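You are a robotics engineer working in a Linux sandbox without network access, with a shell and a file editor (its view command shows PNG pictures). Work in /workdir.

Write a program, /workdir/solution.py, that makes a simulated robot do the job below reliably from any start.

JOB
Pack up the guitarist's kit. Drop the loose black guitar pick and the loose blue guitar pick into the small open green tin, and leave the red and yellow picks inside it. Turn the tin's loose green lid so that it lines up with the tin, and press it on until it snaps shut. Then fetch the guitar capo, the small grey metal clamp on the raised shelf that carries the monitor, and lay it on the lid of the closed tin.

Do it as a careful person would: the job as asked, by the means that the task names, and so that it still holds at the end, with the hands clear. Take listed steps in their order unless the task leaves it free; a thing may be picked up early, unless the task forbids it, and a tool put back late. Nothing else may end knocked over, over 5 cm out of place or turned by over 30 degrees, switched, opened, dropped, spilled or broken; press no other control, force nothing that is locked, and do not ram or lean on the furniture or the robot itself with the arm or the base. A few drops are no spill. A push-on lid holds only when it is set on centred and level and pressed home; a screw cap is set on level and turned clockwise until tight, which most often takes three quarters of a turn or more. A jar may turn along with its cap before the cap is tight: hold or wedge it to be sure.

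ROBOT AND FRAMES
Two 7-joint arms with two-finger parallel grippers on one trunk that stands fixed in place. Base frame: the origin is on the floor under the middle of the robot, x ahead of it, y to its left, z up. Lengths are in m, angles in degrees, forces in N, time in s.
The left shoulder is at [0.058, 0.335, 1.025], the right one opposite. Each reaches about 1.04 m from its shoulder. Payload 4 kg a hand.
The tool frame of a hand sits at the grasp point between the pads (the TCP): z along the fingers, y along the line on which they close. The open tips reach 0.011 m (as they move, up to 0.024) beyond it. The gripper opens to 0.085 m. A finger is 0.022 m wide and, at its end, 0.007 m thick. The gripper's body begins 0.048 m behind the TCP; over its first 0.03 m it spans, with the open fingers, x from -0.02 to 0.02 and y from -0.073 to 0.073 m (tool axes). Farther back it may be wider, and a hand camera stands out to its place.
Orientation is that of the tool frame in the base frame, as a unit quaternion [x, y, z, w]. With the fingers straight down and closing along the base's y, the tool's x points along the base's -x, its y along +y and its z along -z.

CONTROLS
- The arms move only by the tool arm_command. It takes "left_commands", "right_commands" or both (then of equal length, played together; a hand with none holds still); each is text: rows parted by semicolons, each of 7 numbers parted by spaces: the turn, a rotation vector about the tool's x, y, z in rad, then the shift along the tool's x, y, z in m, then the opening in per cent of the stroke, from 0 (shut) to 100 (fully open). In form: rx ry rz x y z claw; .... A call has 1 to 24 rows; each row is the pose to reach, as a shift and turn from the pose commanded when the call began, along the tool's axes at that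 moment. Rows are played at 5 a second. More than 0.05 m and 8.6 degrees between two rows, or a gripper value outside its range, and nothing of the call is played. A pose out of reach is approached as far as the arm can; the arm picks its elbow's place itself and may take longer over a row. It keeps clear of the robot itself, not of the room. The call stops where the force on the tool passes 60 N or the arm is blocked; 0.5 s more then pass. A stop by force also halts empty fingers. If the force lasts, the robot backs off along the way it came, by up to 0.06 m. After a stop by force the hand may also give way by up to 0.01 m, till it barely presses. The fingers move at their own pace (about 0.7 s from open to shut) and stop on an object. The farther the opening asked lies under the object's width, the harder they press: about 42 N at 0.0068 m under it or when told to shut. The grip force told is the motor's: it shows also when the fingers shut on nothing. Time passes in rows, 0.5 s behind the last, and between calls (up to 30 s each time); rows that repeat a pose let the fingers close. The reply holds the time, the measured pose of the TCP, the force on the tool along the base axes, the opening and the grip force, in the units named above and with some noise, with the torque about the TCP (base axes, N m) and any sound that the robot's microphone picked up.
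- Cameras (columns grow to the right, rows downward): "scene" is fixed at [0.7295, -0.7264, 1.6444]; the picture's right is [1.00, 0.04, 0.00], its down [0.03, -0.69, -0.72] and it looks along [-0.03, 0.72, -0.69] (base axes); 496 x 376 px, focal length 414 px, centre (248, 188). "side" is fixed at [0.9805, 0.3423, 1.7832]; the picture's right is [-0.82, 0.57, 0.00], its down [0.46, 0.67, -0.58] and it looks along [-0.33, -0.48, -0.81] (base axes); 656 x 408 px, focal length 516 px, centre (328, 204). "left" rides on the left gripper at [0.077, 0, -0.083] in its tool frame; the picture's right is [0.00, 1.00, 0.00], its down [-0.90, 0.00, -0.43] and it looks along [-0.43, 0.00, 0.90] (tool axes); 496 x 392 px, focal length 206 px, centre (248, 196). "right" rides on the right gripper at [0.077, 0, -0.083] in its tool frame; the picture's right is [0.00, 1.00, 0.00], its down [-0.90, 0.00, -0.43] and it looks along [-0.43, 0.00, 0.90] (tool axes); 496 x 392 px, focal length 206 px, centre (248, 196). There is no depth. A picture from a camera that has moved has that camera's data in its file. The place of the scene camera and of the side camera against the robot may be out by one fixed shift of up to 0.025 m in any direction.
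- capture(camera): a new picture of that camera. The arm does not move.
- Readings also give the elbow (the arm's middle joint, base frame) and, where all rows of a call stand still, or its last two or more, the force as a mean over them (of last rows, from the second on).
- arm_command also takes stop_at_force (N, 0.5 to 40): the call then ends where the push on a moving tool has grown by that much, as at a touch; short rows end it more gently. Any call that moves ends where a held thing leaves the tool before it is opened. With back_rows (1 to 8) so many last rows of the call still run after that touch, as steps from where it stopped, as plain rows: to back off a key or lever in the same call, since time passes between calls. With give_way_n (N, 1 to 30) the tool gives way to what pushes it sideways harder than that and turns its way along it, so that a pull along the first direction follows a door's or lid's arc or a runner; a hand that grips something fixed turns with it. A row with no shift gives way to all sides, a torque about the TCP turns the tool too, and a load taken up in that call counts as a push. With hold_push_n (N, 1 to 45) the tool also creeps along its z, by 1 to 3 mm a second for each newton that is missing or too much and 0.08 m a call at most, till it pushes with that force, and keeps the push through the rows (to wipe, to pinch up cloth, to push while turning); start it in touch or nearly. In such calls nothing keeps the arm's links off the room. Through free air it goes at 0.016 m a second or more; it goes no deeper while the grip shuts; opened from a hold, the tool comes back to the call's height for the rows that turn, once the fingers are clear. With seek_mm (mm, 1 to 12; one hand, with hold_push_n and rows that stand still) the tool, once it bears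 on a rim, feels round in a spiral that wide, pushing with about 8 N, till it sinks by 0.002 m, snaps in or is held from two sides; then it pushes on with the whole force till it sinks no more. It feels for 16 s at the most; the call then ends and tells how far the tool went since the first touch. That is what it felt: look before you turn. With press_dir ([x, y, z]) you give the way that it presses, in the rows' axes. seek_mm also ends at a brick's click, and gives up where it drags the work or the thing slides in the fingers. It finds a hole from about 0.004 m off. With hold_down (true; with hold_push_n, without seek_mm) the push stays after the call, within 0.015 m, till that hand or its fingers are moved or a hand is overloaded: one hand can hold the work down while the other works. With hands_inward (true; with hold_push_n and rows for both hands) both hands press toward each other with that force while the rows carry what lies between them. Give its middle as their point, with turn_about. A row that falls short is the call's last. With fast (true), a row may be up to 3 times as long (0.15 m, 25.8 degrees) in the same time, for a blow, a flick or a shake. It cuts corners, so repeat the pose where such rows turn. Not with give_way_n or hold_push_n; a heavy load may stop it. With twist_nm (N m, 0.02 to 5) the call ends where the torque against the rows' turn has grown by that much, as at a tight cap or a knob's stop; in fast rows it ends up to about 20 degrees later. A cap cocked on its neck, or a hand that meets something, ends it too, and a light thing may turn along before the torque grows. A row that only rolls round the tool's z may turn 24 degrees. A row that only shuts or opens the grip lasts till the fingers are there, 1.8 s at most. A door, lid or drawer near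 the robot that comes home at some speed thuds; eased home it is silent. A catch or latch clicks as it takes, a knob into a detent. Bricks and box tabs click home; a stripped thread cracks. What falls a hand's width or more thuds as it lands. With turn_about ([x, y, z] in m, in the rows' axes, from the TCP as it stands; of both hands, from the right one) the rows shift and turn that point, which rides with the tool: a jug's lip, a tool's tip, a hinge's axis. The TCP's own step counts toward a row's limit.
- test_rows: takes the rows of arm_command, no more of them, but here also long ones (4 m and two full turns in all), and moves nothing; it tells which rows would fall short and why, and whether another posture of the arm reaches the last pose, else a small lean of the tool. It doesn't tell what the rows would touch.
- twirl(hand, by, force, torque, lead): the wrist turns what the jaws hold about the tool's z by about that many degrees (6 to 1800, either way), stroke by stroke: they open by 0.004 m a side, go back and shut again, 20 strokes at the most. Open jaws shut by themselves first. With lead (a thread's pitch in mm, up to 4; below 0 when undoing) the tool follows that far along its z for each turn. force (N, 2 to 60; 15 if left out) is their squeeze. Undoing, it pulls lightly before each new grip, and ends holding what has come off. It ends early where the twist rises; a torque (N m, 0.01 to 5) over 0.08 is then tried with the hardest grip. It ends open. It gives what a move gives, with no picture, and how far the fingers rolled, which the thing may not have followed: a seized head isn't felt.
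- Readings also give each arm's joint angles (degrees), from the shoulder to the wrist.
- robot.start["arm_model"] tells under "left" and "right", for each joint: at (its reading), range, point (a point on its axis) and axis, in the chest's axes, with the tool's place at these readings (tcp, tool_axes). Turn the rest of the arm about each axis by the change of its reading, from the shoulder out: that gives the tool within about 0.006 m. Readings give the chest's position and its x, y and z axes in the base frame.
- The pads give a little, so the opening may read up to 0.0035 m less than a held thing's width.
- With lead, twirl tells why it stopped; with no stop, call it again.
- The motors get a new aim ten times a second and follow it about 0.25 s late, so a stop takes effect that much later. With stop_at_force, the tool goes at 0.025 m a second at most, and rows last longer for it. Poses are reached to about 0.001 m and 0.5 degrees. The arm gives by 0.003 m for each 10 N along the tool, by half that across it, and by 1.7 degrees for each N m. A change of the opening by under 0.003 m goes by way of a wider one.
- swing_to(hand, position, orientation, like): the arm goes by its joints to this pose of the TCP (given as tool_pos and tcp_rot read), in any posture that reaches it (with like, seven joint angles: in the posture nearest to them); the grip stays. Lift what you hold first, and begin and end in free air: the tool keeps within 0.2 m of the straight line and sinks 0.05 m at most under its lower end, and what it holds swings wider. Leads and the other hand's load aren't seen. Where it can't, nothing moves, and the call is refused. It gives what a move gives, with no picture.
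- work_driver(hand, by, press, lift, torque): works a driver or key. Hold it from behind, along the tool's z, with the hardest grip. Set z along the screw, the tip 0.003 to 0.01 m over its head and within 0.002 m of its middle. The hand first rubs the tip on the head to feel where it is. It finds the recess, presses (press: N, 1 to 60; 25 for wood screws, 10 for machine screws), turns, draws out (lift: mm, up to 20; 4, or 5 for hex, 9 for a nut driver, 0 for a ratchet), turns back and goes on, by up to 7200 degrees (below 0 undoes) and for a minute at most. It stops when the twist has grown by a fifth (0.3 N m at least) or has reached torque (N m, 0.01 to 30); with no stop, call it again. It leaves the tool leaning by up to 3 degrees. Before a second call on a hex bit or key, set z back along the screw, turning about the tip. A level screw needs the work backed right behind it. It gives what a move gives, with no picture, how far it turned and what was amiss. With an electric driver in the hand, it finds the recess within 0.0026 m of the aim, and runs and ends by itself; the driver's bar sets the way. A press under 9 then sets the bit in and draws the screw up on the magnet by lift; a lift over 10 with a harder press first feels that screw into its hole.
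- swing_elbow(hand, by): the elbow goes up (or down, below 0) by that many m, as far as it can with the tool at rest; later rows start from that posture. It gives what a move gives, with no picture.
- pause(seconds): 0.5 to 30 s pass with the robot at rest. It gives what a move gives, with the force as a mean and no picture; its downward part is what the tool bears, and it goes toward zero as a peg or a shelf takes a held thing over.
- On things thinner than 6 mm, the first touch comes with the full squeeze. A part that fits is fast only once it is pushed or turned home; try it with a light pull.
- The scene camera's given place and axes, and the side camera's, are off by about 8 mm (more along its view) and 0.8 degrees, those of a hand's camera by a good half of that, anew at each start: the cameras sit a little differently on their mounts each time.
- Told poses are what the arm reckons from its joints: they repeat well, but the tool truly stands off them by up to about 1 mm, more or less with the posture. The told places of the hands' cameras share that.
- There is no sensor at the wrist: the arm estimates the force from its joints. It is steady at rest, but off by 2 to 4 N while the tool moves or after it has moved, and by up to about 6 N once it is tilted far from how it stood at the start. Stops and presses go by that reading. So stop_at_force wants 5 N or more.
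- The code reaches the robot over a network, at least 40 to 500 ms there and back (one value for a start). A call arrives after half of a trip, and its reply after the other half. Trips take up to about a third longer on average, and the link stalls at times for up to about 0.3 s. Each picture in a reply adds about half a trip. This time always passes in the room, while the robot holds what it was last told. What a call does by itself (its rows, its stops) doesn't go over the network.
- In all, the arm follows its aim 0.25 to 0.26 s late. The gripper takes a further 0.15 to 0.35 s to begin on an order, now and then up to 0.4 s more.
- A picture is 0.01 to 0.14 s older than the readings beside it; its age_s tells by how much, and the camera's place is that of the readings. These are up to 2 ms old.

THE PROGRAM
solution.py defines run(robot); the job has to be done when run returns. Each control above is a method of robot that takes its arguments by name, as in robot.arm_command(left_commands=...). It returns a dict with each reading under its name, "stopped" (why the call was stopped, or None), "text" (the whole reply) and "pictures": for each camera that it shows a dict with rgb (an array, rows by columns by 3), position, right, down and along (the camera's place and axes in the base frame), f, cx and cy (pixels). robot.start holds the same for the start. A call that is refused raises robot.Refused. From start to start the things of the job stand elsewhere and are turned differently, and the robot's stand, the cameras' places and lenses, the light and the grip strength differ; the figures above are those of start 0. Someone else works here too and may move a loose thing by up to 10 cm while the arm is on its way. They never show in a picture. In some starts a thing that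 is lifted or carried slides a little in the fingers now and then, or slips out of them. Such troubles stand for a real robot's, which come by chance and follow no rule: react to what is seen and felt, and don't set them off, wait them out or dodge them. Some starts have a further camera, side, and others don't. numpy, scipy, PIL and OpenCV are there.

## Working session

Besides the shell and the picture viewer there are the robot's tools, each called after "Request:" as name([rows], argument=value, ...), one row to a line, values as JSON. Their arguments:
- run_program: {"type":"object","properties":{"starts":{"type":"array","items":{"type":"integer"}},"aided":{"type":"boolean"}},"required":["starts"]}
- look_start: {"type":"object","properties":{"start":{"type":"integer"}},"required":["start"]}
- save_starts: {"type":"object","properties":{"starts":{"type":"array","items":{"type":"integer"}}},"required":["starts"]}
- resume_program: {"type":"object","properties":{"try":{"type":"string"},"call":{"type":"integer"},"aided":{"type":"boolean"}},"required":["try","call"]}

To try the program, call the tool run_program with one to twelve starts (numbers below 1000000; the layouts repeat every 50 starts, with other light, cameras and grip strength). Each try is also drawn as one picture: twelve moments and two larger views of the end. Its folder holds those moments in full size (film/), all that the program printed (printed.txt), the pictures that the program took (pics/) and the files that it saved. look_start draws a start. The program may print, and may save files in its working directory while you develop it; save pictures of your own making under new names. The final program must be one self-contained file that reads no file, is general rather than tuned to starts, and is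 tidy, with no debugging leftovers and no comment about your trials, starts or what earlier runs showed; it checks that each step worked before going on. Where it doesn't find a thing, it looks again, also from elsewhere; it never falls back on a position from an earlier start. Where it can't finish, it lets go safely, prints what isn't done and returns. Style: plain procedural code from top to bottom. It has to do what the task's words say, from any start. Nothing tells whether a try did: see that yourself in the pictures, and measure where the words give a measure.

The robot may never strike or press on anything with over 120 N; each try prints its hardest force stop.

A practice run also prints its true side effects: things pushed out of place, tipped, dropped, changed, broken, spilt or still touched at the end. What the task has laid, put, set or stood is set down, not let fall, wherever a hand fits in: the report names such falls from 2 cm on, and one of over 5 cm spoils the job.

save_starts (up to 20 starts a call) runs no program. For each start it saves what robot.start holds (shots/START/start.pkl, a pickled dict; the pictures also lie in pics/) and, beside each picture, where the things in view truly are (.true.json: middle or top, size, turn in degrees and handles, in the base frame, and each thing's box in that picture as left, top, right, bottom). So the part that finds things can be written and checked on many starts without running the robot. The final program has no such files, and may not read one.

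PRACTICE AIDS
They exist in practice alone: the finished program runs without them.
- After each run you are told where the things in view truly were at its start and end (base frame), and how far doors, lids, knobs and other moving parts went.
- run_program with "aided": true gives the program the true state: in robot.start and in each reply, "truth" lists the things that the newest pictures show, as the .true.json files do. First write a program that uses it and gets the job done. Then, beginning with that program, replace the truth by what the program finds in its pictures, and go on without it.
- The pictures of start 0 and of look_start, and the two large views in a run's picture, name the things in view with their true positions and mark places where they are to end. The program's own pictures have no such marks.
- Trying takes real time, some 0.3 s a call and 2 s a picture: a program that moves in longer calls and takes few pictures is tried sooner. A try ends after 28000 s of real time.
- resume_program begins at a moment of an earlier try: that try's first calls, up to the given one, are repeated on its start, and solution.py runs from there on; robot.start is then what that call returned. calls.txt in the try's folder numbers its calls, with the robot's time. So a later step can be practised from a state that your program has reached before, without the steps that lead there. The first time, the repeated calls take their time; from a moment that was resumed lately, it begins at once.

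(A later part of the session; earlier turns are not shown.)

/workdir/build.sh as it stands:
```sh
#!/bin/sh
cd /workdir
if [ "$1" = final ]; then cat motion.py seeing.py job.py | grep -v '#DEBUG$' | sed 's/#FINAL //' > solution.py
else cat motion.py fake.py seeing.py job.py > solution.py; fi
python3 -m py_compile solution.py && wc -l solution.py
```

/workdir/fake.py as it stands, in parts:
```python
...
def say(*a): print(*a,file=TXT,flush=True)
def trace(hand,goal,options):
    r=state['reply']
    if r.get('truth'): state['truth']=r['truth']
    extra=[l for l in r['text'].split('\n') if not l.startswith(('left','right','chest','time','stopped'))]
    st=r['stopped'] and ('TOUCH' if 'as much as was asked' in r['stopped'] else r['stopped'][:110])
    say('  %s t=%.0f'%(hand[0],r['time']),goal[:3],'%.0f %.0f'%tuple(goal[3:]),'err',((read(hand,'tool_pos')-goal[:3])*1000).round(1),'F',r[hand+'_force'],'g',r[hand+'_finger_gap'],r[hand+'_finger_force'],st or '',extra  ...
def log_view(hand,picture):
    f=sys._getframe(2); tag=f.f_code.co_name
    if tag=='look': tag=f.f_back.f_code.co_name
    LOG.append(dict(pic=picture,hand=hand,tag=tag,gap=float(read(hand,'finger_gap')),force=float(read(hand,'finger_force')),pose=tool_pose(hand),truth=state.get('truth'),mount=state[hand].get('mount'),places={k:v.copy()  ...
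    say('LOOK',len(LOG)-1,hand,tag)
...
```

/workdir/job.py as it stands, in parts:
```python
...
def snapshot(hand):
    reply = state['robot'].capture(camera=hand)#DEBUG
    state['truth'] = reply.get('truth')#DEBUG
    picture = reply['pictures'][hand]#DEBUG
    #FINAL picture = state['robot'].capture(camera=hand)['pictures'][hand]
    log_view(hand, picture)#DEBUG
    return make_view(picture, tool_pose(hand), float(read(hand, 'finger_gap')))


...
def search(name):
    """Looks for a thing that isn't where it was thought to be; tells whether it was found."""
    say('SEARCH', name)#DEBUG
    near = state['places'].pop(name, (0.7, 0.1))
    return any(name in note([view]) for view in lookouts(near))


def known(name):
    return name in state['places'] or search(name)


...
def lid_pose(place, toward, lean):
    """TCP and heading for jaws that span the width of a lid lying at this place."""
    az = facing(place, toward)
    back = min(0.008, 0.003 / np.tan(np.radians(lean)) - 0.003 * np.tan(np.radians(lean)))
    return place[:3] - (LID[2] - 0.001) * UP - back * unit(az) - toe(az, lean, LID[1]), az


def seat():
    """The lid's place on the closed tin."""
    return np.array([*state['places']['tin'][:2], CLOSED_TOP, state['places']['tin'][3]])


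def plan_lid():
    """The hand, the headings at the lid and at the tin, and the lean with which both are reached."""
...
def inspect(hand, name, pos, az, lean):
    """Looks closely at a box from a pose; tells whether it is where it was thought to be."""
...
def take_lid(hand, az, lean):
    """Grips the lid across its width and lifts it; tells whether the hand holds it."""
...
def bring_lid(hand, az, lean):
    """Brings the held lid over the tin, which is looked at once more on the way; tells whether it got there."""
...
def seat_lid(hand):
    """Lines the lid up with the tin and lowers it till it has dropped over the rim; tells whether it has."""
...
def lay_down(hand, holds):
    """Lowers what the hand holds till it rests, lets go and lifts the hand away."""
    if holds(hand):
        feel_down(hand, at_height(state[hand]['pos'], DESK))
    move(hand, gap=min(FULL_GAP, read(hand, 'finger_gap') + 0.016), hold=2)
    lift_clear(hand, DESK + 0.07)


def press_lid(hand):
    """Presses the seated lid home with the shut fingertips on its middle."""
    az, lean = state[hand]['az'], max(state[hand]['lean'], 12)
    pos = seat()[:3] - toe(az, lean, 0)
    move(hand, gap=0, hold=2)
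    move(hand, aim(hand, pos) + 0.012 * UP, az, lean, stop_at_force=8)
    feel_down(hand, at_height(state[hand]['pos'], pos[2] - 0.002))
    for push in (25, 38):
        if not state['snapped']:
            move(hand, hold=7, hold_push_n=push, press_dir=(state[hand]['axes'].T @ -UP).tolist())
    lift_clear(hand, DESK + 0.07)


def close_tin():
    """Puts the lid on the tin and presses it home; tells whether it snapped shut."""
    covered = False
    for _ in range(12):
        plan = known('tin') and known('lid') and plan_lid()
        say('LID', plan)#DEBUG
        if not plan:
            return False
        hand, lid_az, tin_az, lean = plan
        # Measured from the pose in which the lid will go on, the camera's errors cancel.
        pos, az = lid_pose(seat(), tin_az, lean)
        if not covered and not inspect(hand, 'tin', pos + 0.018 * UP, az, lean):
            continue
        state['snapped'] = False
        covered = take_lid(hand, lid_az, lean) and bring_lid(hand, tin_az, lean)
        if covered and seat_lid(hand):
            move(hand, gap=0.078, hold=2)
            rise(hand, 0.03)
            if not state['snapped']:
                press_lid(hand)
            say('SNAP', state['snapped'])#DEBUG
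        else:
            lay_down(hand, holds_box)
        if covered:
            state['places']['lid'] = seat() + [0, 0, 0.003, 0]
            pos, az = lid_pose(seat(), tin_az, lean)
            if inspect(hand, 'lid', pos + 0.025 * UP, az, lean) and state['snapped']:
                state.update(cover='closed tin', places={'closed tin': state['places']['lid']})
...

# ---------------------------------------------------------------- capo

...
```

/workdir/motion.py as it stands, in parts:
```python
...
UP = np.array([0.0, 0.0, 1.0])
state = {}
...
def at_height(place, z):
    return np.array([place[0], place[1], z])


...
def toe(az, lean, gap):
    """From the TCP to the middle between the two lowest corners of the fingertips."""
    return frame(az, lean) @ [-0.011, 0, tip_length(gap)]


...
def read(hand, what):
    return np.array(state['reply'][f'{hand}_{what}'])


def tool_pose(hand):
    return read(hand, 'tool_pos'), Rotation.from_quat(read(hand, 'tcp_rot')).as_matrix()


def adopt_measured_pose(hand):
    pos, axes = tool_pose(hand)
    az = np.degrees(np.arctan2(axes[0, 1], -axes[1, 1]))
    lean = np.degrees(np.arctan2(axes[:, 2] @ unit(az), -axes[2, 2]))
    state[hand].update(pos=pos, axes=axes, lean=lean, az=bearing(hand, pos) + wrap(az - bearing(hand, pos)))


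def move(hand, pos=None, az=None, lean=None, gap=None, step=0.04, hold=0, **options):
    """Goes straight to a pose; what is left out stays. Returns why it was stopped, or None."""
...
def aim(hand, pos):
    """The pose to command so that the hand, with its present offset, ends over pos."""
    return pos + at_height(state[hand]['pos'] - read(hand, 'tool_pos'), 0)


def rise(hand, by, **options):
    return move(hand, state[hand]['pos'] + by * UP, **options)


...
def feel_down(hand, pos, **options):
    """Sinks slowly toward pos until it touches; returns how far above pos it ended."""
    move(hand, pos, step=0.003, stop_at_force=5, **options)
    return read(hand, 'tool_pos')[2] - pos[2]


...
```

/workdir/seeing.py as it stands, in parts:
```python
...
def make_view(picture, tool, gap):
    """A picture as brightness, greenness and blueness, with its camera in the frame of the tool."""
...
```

```bash
cd /workdir; grep -n -A70 -m1 '^LID' runs/017_start50/trace.txt | cut -c1-200 | head -56; echo ======; grep -n -A90 -m1 '^LID' runs/017_start55/trace.txt | cut -c1-200 | grep -v ' t=' 
```

```text
72:LID ('left', np.float64(-0.3125), np.float64(-86.09375), 12)
73-  r t=89 [0.5431 0.0969 0.9   ] 42 17 err [ 0.9  0.7 -0.7] F [0.0, 1.3, 2.6] g 0.0701 0.1   
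74-  r t=93 [ 0.4  -0.46  1.1 ] 0 15 err [-0.8  0.1 -0.5] F [-0.5, 0.6, 1.3] g 0.0701 0.1   
75-  l t=96 [0.5431 0.0951 0.89  ] -86 12 err [ 0.1  0.1 -1.2] F [-0.1, 0.1, 0.5] g 0.0853 0.0   
76-  l t=97 [0.5431 0.0951 0.8719] -86 12 err [-0.   0.4 -1.3] F [0.7, -0.4, 1.3] g 0.0853 0.1   
77-LOOK 12 left inspect
78-   saw tin [  0.5443   0.0896   0.84   -86.2812] off [-0.7 -1.4] z 0.0 turn -0.3 tilt 0
79-  l t=98 [0.5431 0.0951 0.89  ] -86 12 err [-0.5  0.8 -1.1] F [-0.1, -1.5, 1.1] g 0.0853 0.1   
80-  l t=101 [0.6283 0.202  0.89  ] -0 12 err [ 0.4  0.2 -0.7] F [1.4, -0.5, 2.0] g 0.0853 0.0   
81-  l t=102 [0.6283 0.202  0.8749] -0 12 err [ 0.5  0.1 -0.4] F [-0.3, -0.4, 0.8] g 0.0853 0.0   
82-LOOK 13 left inspect
83-   saw lid [ 0.6309  0.1995  0.8289 -0.1875] off [ 0.9 -0.5] z 1.9 turn -0.2 tilt 0
84-  l t=104 [0.6296 0.1994 0.8549] -0 12 err [ 0.4  0.7 -0.4] F [1.8, -0.2, 1.6] g 0.0784 0.1   {'stop_at_force': 8}
85-  l t=106 [0.6296 0.1994 0.8399] -0 12 err [ 0.   0.4 -0.9] F [2.8, -2.7, 1.1] g 0.0784 0.2   {'stop_at_force': 5}
86-  l t=108 [0.6296 0.1994 0.8399] -0 12 err [ 0.   0.3 -0.6] F [2.3, -2.5, 1.0] g 0.066 22.9   
87-  l t=109 [0.6296 0.1994 0.8739] -0 12 err [ 0.4  0.1 -0.4] F [1.0, -0.1, 0.1] g 0.066 22.8   
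88-  l t=112 [0.5382 0.1841 0.8739] -86 12 err [ 0.5  0.4 -0.7] F [0.4, 0.2, 1.3] g 0.066 23.5   
89-LOOK 14 left bring_lid
90-   saw lid [  0.5387   0.1822   0.8607 -86.3438] off [-0.3 -1.8] z -1.3 turn -0.3 tilt 0
91-   saw tin [  0.5437   0.0903   0.84   -86.7812] off [-1.3 -0.7] z 0.0 turn -0.8 tilt 0
92-  l t=115 [0.5443 0.0903 0.8659] -86 12 err [ 0.   0.7 -1.4] F [-0.5, 0.8, 1.0] g 0.066 23.1   
93-LOOK 15 left seat_lid
94-   saw lid [  0.5444   0.0897   0.8519 -86.1562] off [-0.6 -1.3] z -1.1 turn -0.2 tilt 0
95-  l t=116 [0.5442 0.0902 0.8659] -86 12 err [ 0.2  0.8 -1.4] F [-0.9, 0.3, 1.0] g 0.066 23.0   
96-  l t=118 [0.5442 0.0902 0.853 ] -86 12 err [0.8 0.4 1.9] F [0.8, -0.2, 1.9] g 0.066 22.4 TOUCH  {'stop_at_force': 5}
97-  l t=119 [0.545  0.0906 0.8519] -86 12 err [ 0.4 -0.3  2.7] F [0.1, -0.6, 6.3] g 0.066 22.9   
98-LOOK 16 left seat_lid
99-   saw lid [  0.5451   0.0885   0.8421 -86.1449] off [-0.9 -1.5] z -0.9 turn -0.1 tilt 0
100-SEAT 0 0 0 [  0.5451   0.0885   0.8421 -86.1449]
101-  l t=122 [0.545  0.0906 0.8519] -86 12 err [ 0.5 -0.3  2.9] F [0.9, -0.1, 0.9] g 0.0784 0.0   
102-  l t=123 [0.545  0.0906 0.8819] -86 12 err [-0.3  0.2 -0.5] F [1.8, 0.0, 0.8] g 0.0784 0.0   
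103-  l t=125 [0.545  0.0906 0.8819] -86 12 err [-0.2  0.5 -0.2] F [1.1, 0.1, 1.0] g 0.0 16.7   
104-  l t=126 [0.5449 0.0833 0.8798] -86 12 err [-0.6  0.2 -0.4] F [1.0, 1.1, 1.6] g 0.0 17.1   {'stop_at_force': 8}
105-  l t=128 [0.5449 0.0833 0.8658] -86 12 err [-0.5 -0.2  2.6] F [0.9, 0.4, 1.5] g 0.0 13.6 TOUCH  {'stop_at_force': 5}
106-  l t=130 [0.5444 0.0831 0.8684] -86 12 err [ 1.  -0.6 -2.1] F [-2.7, 2.1, 24.0] g 0.0 13.7  ['heard: snap'] {'hold_push_n': 25}
107-  l t=131 [0.5454 0.0825 0.89  ] -86 12 err [ -1.    1.2 -14.9] F [0.5, 0.9, 1.3] g 0.0 16.4   
108-SNAP True
109-  l t=132 [0.5443 0.0903 0.8789] -86 12 err [ -1.4   1.2 -14.2] F [-0.9, -1.1, 2.4] g 0.0853 0.1   
110-LOOK 17 left inspect
111-   saw lid [  0.5576   0.0919   0.841  -86.4062] off [-0.4 -1.1] z -1.0 turn -0.4 tilt 0
112-LID ('right', np.float64(93.59375), np.float64(93.71875), 12)
113-  l t=134 [0.5443 0.0903 0.9   ] -86 12 err [ -1.    0.8 -14.5] F [0.0, 0.6, 0.6] g 0.0853 0.0   
114-  l t=138 [0.4  0.46 1.1 ] -0 15 err [  1.8   0.1 -13.8] F [1.6, 0.1, -0.9] g 0.0853 0.0   
115-  r t=142 [0.5576 0.0911 0.89  ] 94 12 err [-1.6  1.7  1.7] F [-0.9, 0.2, 0.4] g 0.0849 0.0   
116-  r t=144 [0.5576 0.0911 0.8879] 94 12 err [-1.6  1.9  0.4] F [0.1, 1.5, 0.6] g 0.0849 0.1   
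117-LOOK 18 right inspect
118-   saw lid [  0.5555   0.0953   0.8423 -86.6562] off [-2.5  2.3] z 0.3 turn -0.7 tilt 0
119-  r t=146 [0.5572 0.0926 0.8692] 93 12 err [-1.8  1.4  0.2] F [-0.3, -0.5, 1.3] g 0.0781 0.0   {'stop_at_force': 8}
120-  r t=148 [0.5572 0.0926 0.8542] 93 12 err [-2.2  1.6  0.3] F [0.7, 1.0, 0.2] g 0.0781 0.0   {'stop_at_force': 5}
121-  r t=149 [0.5572 0.0926 0.8542] 93 12 err [-2.   1.8  0.6] F [1.1, -0.7, 2.6] g 0.066 23.4   
122-  r t=151 [0.5572 0.0926 0.8739] 93 12 err [-1.9  1.6  0.4] F [1.3, -1.1, 0.9] g 0.066 23.0   
123-  r t=152 [ 0.5505 -0.005   0.8739] 94 12 err [-2.1  1.8  1. ] F [0.4, 0.1, 0.9] g 0.066 23.0   
124-LOOK 19 right bring_lid
125-   saw lid [ 0.5472 -0.003   0.8614 93.9688] off [-1.8  1. ] z -0.6 turn -0.0 tilt 0
126-  r t=155 [ 0.5505 -0.005   0.82  ] 94 12 err [-1.4  1.6 34.9] F [-0.5, 1.9, 2.7] g 0.066 22.9 TOUCH  {'stop_at_force': 5}
127-  r t=156 [ 0.5491 -0.0034  0.8549] 94 12 err [-0.1 -0.1  0. ] F [1.1, 0.9, 1.1] g 0.0825 0.2   
======
72:LID ('right', np.float64(-0.15625), np.float64(59.6875), 27)
77-LOOK 12 right inspect
78-   saw tin [ 0.7918 -0.0127  0.84   59.75  ] off [0.8 0.3] z 0.0 turn -0.2 tilt 0
82-LOOK 13 right inspect
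83-   saw lid [ 0.6309  0.1998  0.8282 -0.1562] off [ 0.9 -0.2] z 1.2 turn -0.2 tilt 0
90-LOOK 14 right bring_lid
91-   saw lid [ 0.7418 -0.0992  0.8607 59.8125] off [ 0.8 -0.2] z -0.3 turn -0.2 tilt 0
92-   saw tin [ 0.7912 -0.0129  0.84   59.75  ] off [0.2 0.1] z 0.0 turn -0.2 tilt 0
94-LOOK 15 right seat_lid
95-   saw lid [ 0.7928 -0.0131  0.8532 59.75  ] off [ 0.8 -0.1] z -0.8 turn -0.2 tilt 0
97-LOOK 16 right seat_lid
98-   saw lid [ 0.791  -0.0132  0.8524 59.6875] off [ 1.  -0.2] z -0.6 turn -0.3 tilt 0
102-LOOK 17 right seat_lid
103-   saw lid [ 0.7915 -0.0124  0.8435 59.8338] off [ 0.5 -0.4] z -1.5 turn -0.2 tilt 2
104-SEAT 0 0 0 [ 0.7915 -0.0124  0.8435 59.8338]
112-SNAP True
114-LOOK 18 right inspect
115-   saw lid [ 0.8015 -0.0246  0.8418 58.    ] off [0.5 0.4] z -0.2 turn 0.0 tilt 0
116-LID ('right', np.float64(58.0), np.float64(59.75), 27)
118-LOOK 19 right inspect
119-   saw lid [ 0.8059 -0.0277  0.842  56.625 ] off [0.9 0.3] z 0.0 turn -0.4 tilt 0
126-LOOK 20 right bring_lid
127-   saw lid None 
131-LID ('right', np.float64(56.625), np.float64(59.75), 27)
134-LOOK 21 right inspect
135-SEARCH tin
138-LOOK 22 right lookouts
140-LOOK 23 right lookouts
143-LOOK 24 left lookouts
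146-LOOK 25 right lookouts
149-LOOK 26 left lookouts
152-LOOK 27 right lookouts
154-LOOK 28 right lookouts
157-LOOK 29 left lookouts
159-LOOK 30 left lookouts
161-LOOK 31 left lookouts
```

```bash
cd /workdir; cat seeing.py
```

```text
# ---------------------------------------------------------------- pictures

def make_view(picture, tool, gap):
    """A picture as brightness, greenness and blueness, with its camera in the frame of the tool."""
    red, green, blue = np.log(picture['rgb'].astype(np.float32) + 8).transpose(2, 0, 1)
    axes = np.column_stack([picture['right'], picture['down'], picture['along']])
    return {'image': np.dstack([(red + green + blue) / 3, green - red, blue - green]), 'hidden': 0, 'smooth': {},
            'f': picture['f'], 'centre': np.array([picture['cx'], picture['cy']]) - 0.5, 'tool': tool, 'gap': gap,
            'eye': tool[1].T @ (np.array(picture['position']) - tool[0]), 'axes': tool[1].T @ axes}


def project(view, points):
    """Pixels of points given in the tool frame."""
    rel = (points - view['eye']) @ view['axes']
    return view['centre'] + view['f'] * rel[..., :2] / np.maximum(rel[..., 2:], 0.001)


def to_pixels(view, points, places):
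    """Pixels of a thing's points (along it, to its left and maybe up) for each of several places."""
    x, y, z, heading = (column.reshape(-1, *[1] * (points.ndim - 1)) for column in np.transpose(places))
    cos, sin = np.cos(np.radians(heading)), np.sin(np.radians(heading))
    along, left, up = points[..., 0], points[..., 1], points[..., 2:].sum(axis=-1)
    world = np.stack([x + cos * along - sin * left, y + sin * along + cos * left, z + up], axis=-1)
    return project(view, (world - view['tool'][0]) @ view['tool'][1])


def sample(view, pixels, blur):
    """The smoothed picture at these pixels; NaN where it shows nothing."""
    if blur not in view['smooth']:
        view['smooth'][blur] = cv2.GaussianBlur(view['image'], (0, 0), blur) + view['hidden']
    flat = np.clip(pixels, -9, 9999).reshape(len(pixels), -1, 2).astype(np.float32)
    values = cv2.remap(view['smooth'][blur], flat, None, cv2.INTER_LINEAR, borderValue=(np.nan,) * 3)
    return values.reshape(*pixels.shape[:-1], 3)


def hide(view, pixels):
    """Leaves the area spanned by these pixels out of a view."""
    hull = cv2.convexHull(np.round(pixels).astype(np.int32).reshape(-1, 2))
    covered = cv2.dilate(cv2.fillConvexPoly(np.zeros(view['image'].shape[:2], np.uint8), hull, 1), np.ones((5, 5)))
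    view.update(hidden=view['hidden'] + np.where(covered, np.nan, 0).astype(np.float32)[..., None], smooth={})


def hide_gripper(view):
    tip, half = tip_length(view['gap']), view['gap'] / 2
    pad = [(x, half + out, tip - back) for x in (-0.011, 0.011) for out, back in ((0, 0), (0.008, 0), (0.015, 0.009), (0, 0.038), (0.02, 0.038))]
    links = [(x, y, z) for x in (-0.014, 0.02) for y, z in ((half + 0.002, tip - 0.036), (half + 0.031, tip - 0.038), (0.074, -0.07), (0.005, -0.09))]
    body = [(x, y, z) for x, z in ((0.02, -0.055), (0.04, -0.08)) for y in (0, 0.04)]
    for part in (pad, links, body):
        for side in (-1, 1):
            hide(view, project(view, np.array(part) * [1, side, 1]))


def pieces(corners, length):
    """Cuts the line through these corners into pieces of about this length."""
    cuts = [np.linspace(a, b, 1 + max(1, round(np.linalg.norm(b - a) / length))) for a, b in zip(corners, corners[1:])]
    return np.concatenate([np.stack([cut[:-1], cut[1:]], axis=1) for cut in cuts])


def edge_steps(view, ends, blur):
    """Colour on the left minus colour on the right of line pieces, given by their ends in pixels."""
    along = ends[..., 1:, :] - ends[..., :1, :]
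    left = along[..., ::-1] * [1, -1] / (np.linalg.norm(along, axis=-1, keepdims=True) + 1e-9) * max(1, blur)
    line = ends[..., :1, :] + along * np.linspace(0.1, 0.9, 5)[:, None]
    return (sample(view, line + left, blur) - sample(view, line - left, blur)).mean(axis=-2)


def any_contrast(steps):
    return np.linalg.norm(steps * [10, 20, 10], axis=-1)


def green_contrast(steps):
    return np.maximum(steps[..., 1], 0) * 30


def edge_score(strengths):
    return np.nan_to_num(np.log1p(strengths ** 2), nan=0.7).mean(axis=-1)


def best_fit(score, middle, spans, steps):
    """The numbers that score best: a grid on the blurred picture, then ever finer ones on the sharp picture."""
    steps = np.array(steps, float)
    counts = np.round(np.array(spans) / steps)
    for blur in (1.6, 0.8, 0.8, 0.8, 0.8, 0.8):
        lines = [mid + step * np.arange(-count, count + 1) for mid, step, count in zip(middle, steps, counts)]
        grid = np.stack(np.meshgrid(*lines), axis=-1).reshape(-1, len(lines))
        scores = np.concatenate([score(grid[first:first + 2000], blur) for first in range(0, len(grid), 2000)])
        middle, steps, counts = grid[scores.argmax()], steps * 0.5, np.minimum(counts, 2)
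    return middle


def pad_edges(gap):
    """The visible edges of the finger pads, in the tool frame."""
    edges = (((10.4, 7, 0.8), (10.4, 1.5, 0.8), 3), ((8, 0, 0.8), (-8, 0, 0.8), 8), ((-10.4, 0, 4), (-10.4, 0, 34), 8),
             ((10.4, 7.7, 3), (10.4, 7.7, 34), 11), ((10.4, 2.2, 3), (10.4, 2.2, 34), 11))
    millimetres = np.concatenate([pieces(np.array([a, b]), length) for a, b, length in edges])
    one = millimetres * [0.001, 0.001, -0.001] + [0, gap / 2, tip_length(gap)]
    return np.concatenate([one, one * [1, -1, 1]])


def fit_mount(views):
    """Shift and roll of a hand's camera on its mount, from where the finger pads appear."""
    def score(mounts, blur):
        total = 0
        for view in views:
            pixels = project(view, pad_edges(view['gap']) - mounts[:, None, None, :3]) - view['centre']
            pixels += np.radians(mounts[:, 3, None, None, None]) * pixels[..., ::-1] * [1, -1]
            total += edge_score(np.linalg.norm(8 * edge_steps(view, view['centre'] + pixels, blur), axis=-1))
        return total
    rough = best_fit(score, np.zeros(4), (0.016, 0.016, 0.018, 0), (0.0012, 0.0012, 0.002, 1))
    return best_fit(score, rough, (0.002, 0.002, 0.003, 1.6), (0.001, 0.001, 0.0015, 0.8))


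def apply_mount(view, mount):
    view['eye'] = view['eye'] + mount[:3]
    view['axes'] = view['axes'] @ Rotation.from_rotvec([0, 0, np.radians(mount[3])]).as_matrix()
    hide_gripper(view)
    return view


# ---------------------------------------------------------------- finding things

def rectangle(size):
    return pieces(np.array([(1, 1), (-1, 1), (-1, -1), (1, -1), (1, 1)]) * size[:2] / 2, 0.008)


def pick_outline():
    arcs = (((0.0096, 0), 0.0031, (-66, 0, 66)), ((-0.0088, 0.0072), 0.0039, (66, 123, 180)), ((-0.0088, -0.0072), 0.0039, (180, 237, 294)))
    corners = [middle + 1.06 * radius * unit(angle)[:2] for middle, radius, angles in arcs for angle in angles]
    return pieces(np.array(corners + corners[:1]), 0.006)


def capo_outline():
    """Edges of the bar, the frame, the lever and the two blocks, from the middle of the bar's top."""
    lines = (([(-7, 33), (-7, -31), (-3, -35.5), (3, -35.5), (7, -31), (7, 33), (5, 35.5), (-5, 35.5), (-7, 33)], 0),
             ([(9, -36.5), (22, -36.5), (31, -32), (36, -23)], -6), ([(12, -28), (24, -27)], -6),
             ([(37, 28), (41, 0)], -6), ([(27, 28), (31, 0)], -6),
             ([(25, 29), (39, 29), (39, 44), (25, 44), (25, 29)], 2), ([(20, -18), (36, -18), (36, -2), (20, -2), (20, -18)], 7))
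    return np.concatenate([pieces(np.array([(*corner, up) for corner in corners]) / 1000, 0.012) for corners, up in lines])


def silhouette(view, outline, height, places):
    """An upright thing's outline in pixels: its top edge, or its foot where a wall shows."""
    top, foot = to_pixels(view, outline, places), to_pixels(view, outline, places - np.array([0, 0, height, 0]))
    along, down = top[..., 1, :] - top[..., 0, :], foot[..., 0, :] - top[..., 0, :]
    return np.where((along[..., 0] * down[..., 1] > along[..., 1] * down[..., 0])[..., None, None], foot, top)


def fit_outline(view, outline, height, contrast, guess, spans, steps):
    """The place near the guess where the outline lies best on edges, and the colour steps along it."""
    def steps_at(places, blur):
        return edge_steps(view, silhouette(view, outline, height, places), blur)
    place = best_fit(lambda places, blur: edge_score(contrast(steps_at(places, blur))), guess, spans, steps)
    return place, steps_at(place[None], 1.6)[0]


def from_above(view, z, area):
    """The view on a level plane: grid points (x, y) over the area and their colours."""
    points = np.stack(np.meshgrid(np.arange(*area[0], CELL), np.arange(*area[1], CELL), indexing='ij'), axis=-1)
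    return points, sample(view, to_pixels(view, points, [[0, 0, z, 0]])[0], 0.8)


def blurred(values, reach):
    """Local mean of a map over what is known of it."""
    known = cv2.GaussianBlur(np.isfinite(values).astype(np.float32), (0, 0), reach / CELL)
    return cv2.GaussianBlur(np.nan_to_num(values).astype(np.float32), (0, 0), reach / CELL) / np.maximum(known, 0.2)


def peaks(points, strength, least, spacing, count):
    """What a grid holds at the highest local maxima of a map."""
    strength = np.nan_to_num(strength).astype(np.float32)
    top = (strength >= cv2.dilate(strength, np.ones((round(2 * spacing / CELL) + 1,) * 2))) & (strength > least)
    return points[top][np.argsort(-strength[top])[:count]]


def colours_at(view, points, place):
    """The colours of those points of a thing that can be seen."""
    colours = sample(view, to_pixels(view, points, place[None]), 0.8).reshape(-1, 3)
    return colours[np.isfinite(colours[:, 0])]


def sharp_edges(view, outline, place):
    return any_contrast(edge_steps(view, to_pixels(view, outline, place[None]), 0.8))[0]


def find_picks(view, z, area, least):
    """The black and blue picks that a view shows at this height, as (quality, name, place)."""
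    outline, found = pick_outline(), []
    points, colours = from_above(view, z, area)
    spots = (blurred(colours, 0.003) - blurred(colours, 0.011)) * np.isfinite(colours)
    for seed in [seed for cue in (-spots[..., 0], spots[..., 1] + spots[..., 2]) for seed in peaks(points, cue, 0.08, 0.009, 40)]:
        place, steps = fit_outline(view, outline, 0, any_contrast, [*seed, z, 0], (0.006, 0.006, 0, 60), (0.002, 0.002, 1, 12))
        if np.mean(any_contrast(steps) > 0.7) < 0.7:
            continue
        # The outline nearly repeats every third of a turn about its centroid.
        turned = [place + [*(0.0026 * (unit(place[3] + turn) - unit(place[3]))), turn] for turn in (0, 120, -120)]
        fits = [fit_outline(view, outline, 0, any_contrast, guess, (0.002, 0.002, 0, 8), (0.001, 0.001, 1, 4)) for guess in turned]
        place, steps = max(fits, key=lambda fit: edge_score(sharp_edges(view, outline, fit[0])))
        inside, around = (colours_at(view, np.multiply.outer(scales, outline), place) for scales in ((0.2, 0.45, 0.7), (1.5, 1.7)))
        if np.isnan(steps).mean() > 0.15 or min(len(inside), len(around)) < 10 or not area[0][0] < place[0] < area[0][1]:
            continue
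        colour, ground = np.median(inside, axis=0), np.median(around, axis=0)
        unevenness = np.percentile(any_contrast(inside - colour), 80) + np.median(any_contrast(around - ground))
        quality = np.nanpercentile(any_contrast(steps), 15) / (unevenness + 0.3)
        if colour[1] > 0.15 or (colour[0] > ground[0] and colour[2] > 0):
            found.append((quality, 'blue', place))
        elif colour[1] > -0.35 and colour[2] > -0.55 and colour[0] < ground[0] + 0.1:
            found.append((quality, 'black', place))
    return [pick for pick in found if pick[0] > least]


def fit_box(view, name, guess, spans, steps, least_seen):
    """The green box near a guess, as a list of one (quality, name, place) or of none."""
    place, steps = fit_outline(view, rectangle(SIZES[name]), SIZES[name][2], green_contrast, guess, spans, steps)
    seen, good = np.isfinite(steps[:, 1]).mean(), (green_contrast(steps) > 1.3).mean()
    return [(good, name, place)] if seen > least_seen and good > 0.75 * seen else []


def find_boxes(view):
    """The open tin, told by its red and yellow picks, and the lid or the closed tin."""
    points, colours = from_above(view, DESK + 0.012, np.add(WORK_AREA, (-0.06, 0.02)))
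    known = np.isfinite(colours[..., 1])
    if known.mean() < 0.01:
        return []
    vivid = blurred(np.maximum(-colours[..., 1], -colours[..., 2]), 0.003) > 0.55
    green = blurred(colours[..., 1], 0.002) > np.percentile(colours[known, 1], 35) + 0.13
    found = []
    for seed in peaks(points, blurred(known & (green | vivid), 0.018), 0.45, 0.03, 6):
        name = 'tin' if (known & vivid)[np.linalg.norm(points - seed, axis=-1) < 0.038].any() else state['cover']
        found += fit_box(view, name, [*seed, DESK + SIZES[name][2], 0], (0.024, 0.024, 0, 90), (0.003, 0.003, 1, 5), 0.65)
    return found


def find_keyboard(view):
    """The keyboard, a large dark and busy patch, as a list of one (place, size) or of none."""
    points, colours = from_above(view, KEYS, WORK_AREA)
    busy = blurred(abs(colours[..., 0] - blurred(colours[..., 0], 0.004)), 0.008) > 0.13
    keys = busy & (blurred(colours[..., 2], 0.004) > -0.1) & (abs(blurred(colours[..., 1], 0.004) + 0.05) < 0.07)
    _, labels, stats, _ = cv2.connectedComponentsWithStats(cv2.morphologyEx(keys.astype(np.uint8), cv2.MORPH_OPEN, np.ones((21, 21))))
    patches = [points[labels == label] for label in range(1, len(stats)) if stats[label, cv2.CC_STAT_AREA] * CELL ** 2 > 0.006]
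    return [(np.array([*(patch.min(axis=0) + patch.max(axis=0)) / 2, KEYS, 0]), np.ptp(patch, axis=0)) for patch in patches[:1]]


def outline_guesses(view, outline, z, area):
    """Places where an outline lies on edges, out of a whole area and all headings."""
    points, colours = from_above(view, z, area)
    slope_x, slope_y = np.gradient(cv2.GaussianBlur(colours, (0, 0), 0.7), axis=(0, 1))
    edges = [np.log1p(np.minimum(any_contrast(2 * (slope_y * x - slope_x * y)), 3) ** 2) for x, y, _ in map(unit, range(0, 180, 10))]
    edges = [np.pad(cv2.GaussianBlur(np.nan_to_num(edge, nan=0.7).astype(np.float32), (0, 0), 0.8), 45) for edge in edges]
    rows, columns = points.shape[:2]
    totals = np.zeros((72, rows, columns), np.float32)
    for turn, total in enumerate(totals):
        for a, b in outline[..., :2] @ np.array([unit(5 * turn)[:2], unit(5 * turn + 90)[:2]]):
            row, column = np.round((a + b) / 2 / CELL).astype(int) + 45
            total += edges[round(np.degrees(np.arctan2(*(b - a)[::-1])) / 10) % 18][row:row + rows, column:column + columns]
    places = np.dstack([points, np.full((rows, columns), z), 5 * totals.argmax(axis=0)])
    return peaks(places, totals.max(axis=0), len(outline), 0.008, 40)


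def find_capo(view, z, area):
    """The capo with its bar's top at this height, as (quality, name, place); its heading is from the bar to the frame."""
    outline, found = capo_outline() - [CAPO_MIDDLE, 0, 0], []
    bar = np.stack(np.meshgrid(np.linspace(-0.003, 0.003, 3) - CAPO_MIDDLE, np.linspace(-0.028, 0.028, 15)), axis=-1)
    for guess in outline_guesses(view, outline, z, area):
        place, _ = fit_outline(view, outline, 0, any_contrast, guess, (0.004, 0.004, 0, 4), (0.002, 0.002, 1, 2))
        colours = colours_at(view, bar, place)
        if len(colours) > 20:
            grey = np.median(colours, axis=0)
            quality = edge_score(np.minimum(sharp_edges(view, outline, place), 3)) - 0.1 * np.percentile(any_contrast(colours - grey), 85)
            if quality > 1.3 and -0.2 < grey[1] < 0.03 and grey[2] > -0.22:
                found.append((quality, 'capo', place))
    return found


def best(found, name):
    """The place of the surest sighting of a thing, or None."""
    sightings = [sighting for sighting in found if sighting[1] == name]
    return max(sightings, key=lambda sighting: sighting[0])[2] if sightings else None
```

```bash
cd /workdir; python3 - <<'E'
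s=open('job.py').read()
s=s.replace("""    reply = state['robot'].capture(camera=hand)#DEBUG
    state['truth'] = reply.get('truth')#DEBUG
    picture = reply['pictures'][hand]#DEBUG
    #FINAL picture = state['robot'].capture(camera=hand)['pictures'][hand]
    log_view(hand, picture)#DEBUG
    return make_view(picture, tool_pose(hand), float(read(hand, 'finger_gap')))
""","""    reply = state['robot'].capture(camera=hand)
    state['truth'] = reply.get('truth')#DEBUG
    log_view(hand, reply['pictures'][hand], reply)#DEBUG
    return make_view(reply['pictures'][hand], tool_pose(hand), float(read(hand, 'finger_gap')))
""")
old=s[s.index("def press_lid"):s.index("# ---------------------------------------------------------------- capo")]
new='''def press_lid(hand):
    """Presses the seated lid home with the shut fingertips on its middle."""
    az, lean = state[hand]['az'], max(state[hand]['lean'], 12)
    pos = seat()[:3] - toe(az, lean, 0)
    move(hand, gap=0, hold=2)
    move(hand, aim(hand, pos) + 0.012 * UP, az, lean, stop_at_force=8)
    feel_down(hand, at_height(state[hand]['pos'], pos[2] - 0.002))
    for push in (25, 38):
        if not state['snapped']:
            move(hand, hold=7, hold_push_n=push, press_dir=(state[hand]['axes'].T @ -UP).tolist())
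    # A push leaves the commanded pose deeper than the measured one, by an amount that only shows in free air.
    rise(hand, 0.045, hold=2)
    adopt_measured_pose(hand)


def close_tin():
    """Puts the lid on the tin and presses it home; tells whether it snapped and is seen shut."""
    covered = False
    for _ in range(12):
        plan = known('tin') and known('lid') and plan_lid()
        say('LID', plan)#DEBUG
        if not plan:
            return False
        hand, lid_az, tin_az, lean = plan
        # Measured from the pose in which the lid will go on, the camera's errors cancel.
        pos, az = lid_pose(seat(), tin_az, lean)
        if not covered and not inspect(hand, 'tin', pos + 0.018 * UP, az, lean):
            continue
        state['snapped'] = False
        covered = take_lid(hand, lid_az, lean) and bring_lid(hand, tin_az, lean)
        if covered and seat_lid(hand):
            move(hand, gap=0.078, hold=2)
            rise(hand, 0.03)
            if not state['snapped']:
                press_lid(hand)
            say('SNAP', state['snapped'])#DEBUG
        else:
            lay_down(hand, holds_box)
        if covered and state['snapped']:
            pos, az = lid_pose(seat(), tin_az, lean)
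            state.update(cover='closed tin', places={'closed tin': seat()})
            inspect(hand, 'closed tin', pos + 0.03 * UP, az, lean)
            return 'closed tin' in state['places']
        if covered:
            state['places']['lid'] = seat() + [0, 0, 0.003, 0]
    return False


'''
s=s.replace(old,new)
open('job.py','w').write(s)
f=open('fake.py').read()
f=f.replace("def log_view(hand,picture):","def log_view(hand,picture,reply):\n    if 'heard' in reply.get('text',''): say('CAPTURE HEARD',reply['text'])")
open('fake.py','w').write(f)
E
./build.sh
cat > sm.py <<'E'
#!/usr/bin/env python3
# short summary of traces
import sys,glob,re
for d in sorted(glob.glob('/workdir/runs/%s'%sys.argv[1]),key=lambda d:(d.split('/')[-1][:3],int(d.split('start')[-1]))):
    try: L=open(d+'/trace.txt').read().split('\n')
    except Exception as e: print(d,e); continue
    t=[re.search(r't=(\d+)',l) for l in L]; t=[int(m.group(1)) for m in t if m]
    ev=[]
    for l in L:
        w=l.split()
        if not w: continue
        if w[0]=='PINCH': ev.append('p'+w[1][:3]+('+' if w[-1]=='True' else '-'))
        elif w[0]=='CARRIED': ev.append('c'+('+' if w[-1]=='True' else '-'))
        elif w[0]=='SEARCH': ev.append('S:'+w[1] if not(w[1]=='capo' and w[2]=='None') else 'Sh')
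        elif w[0]=='LID': ev.append('L' if w[1] not in('False','None') else 'L0')
        elif w[0]=='SEAT': ev.append('s')
        elif w[0]=='SNAP': ev.append('snap'+('+' if w[-1]=='True' else '-'))
        elif w[0]=='CAPO': ev.append('C')
        elif w[0]=='LAID': ev.append('laid'+('+' if w[-1]=='True' else '-'))
        elif w[0]=='NUDGE': ev.append('N')
    print(d.split('/')[-1],'t=%d'%t[-1],'looks',sum(l.startswith('LOOK') for l in L),' '.join(ev),'|',open(d+'/printed.txt').read().strip().split('\n')[-1][:100])
E
chmod +x sm.py; ./sm.py '017*'
```

```text
1073 solution.py
017_start50 t=218 looks 31 pbla+ c+ pblu+ c+ L s snap+ L S:tin L0 | Not done: lid pressed on, capo on the lid
017_start55 t=295 looks 44 pbla+ c+ pblu+ c+ L s snap+ L L S:tin S:tin L0 | Not done: lid pressed on, capo on the lid
```

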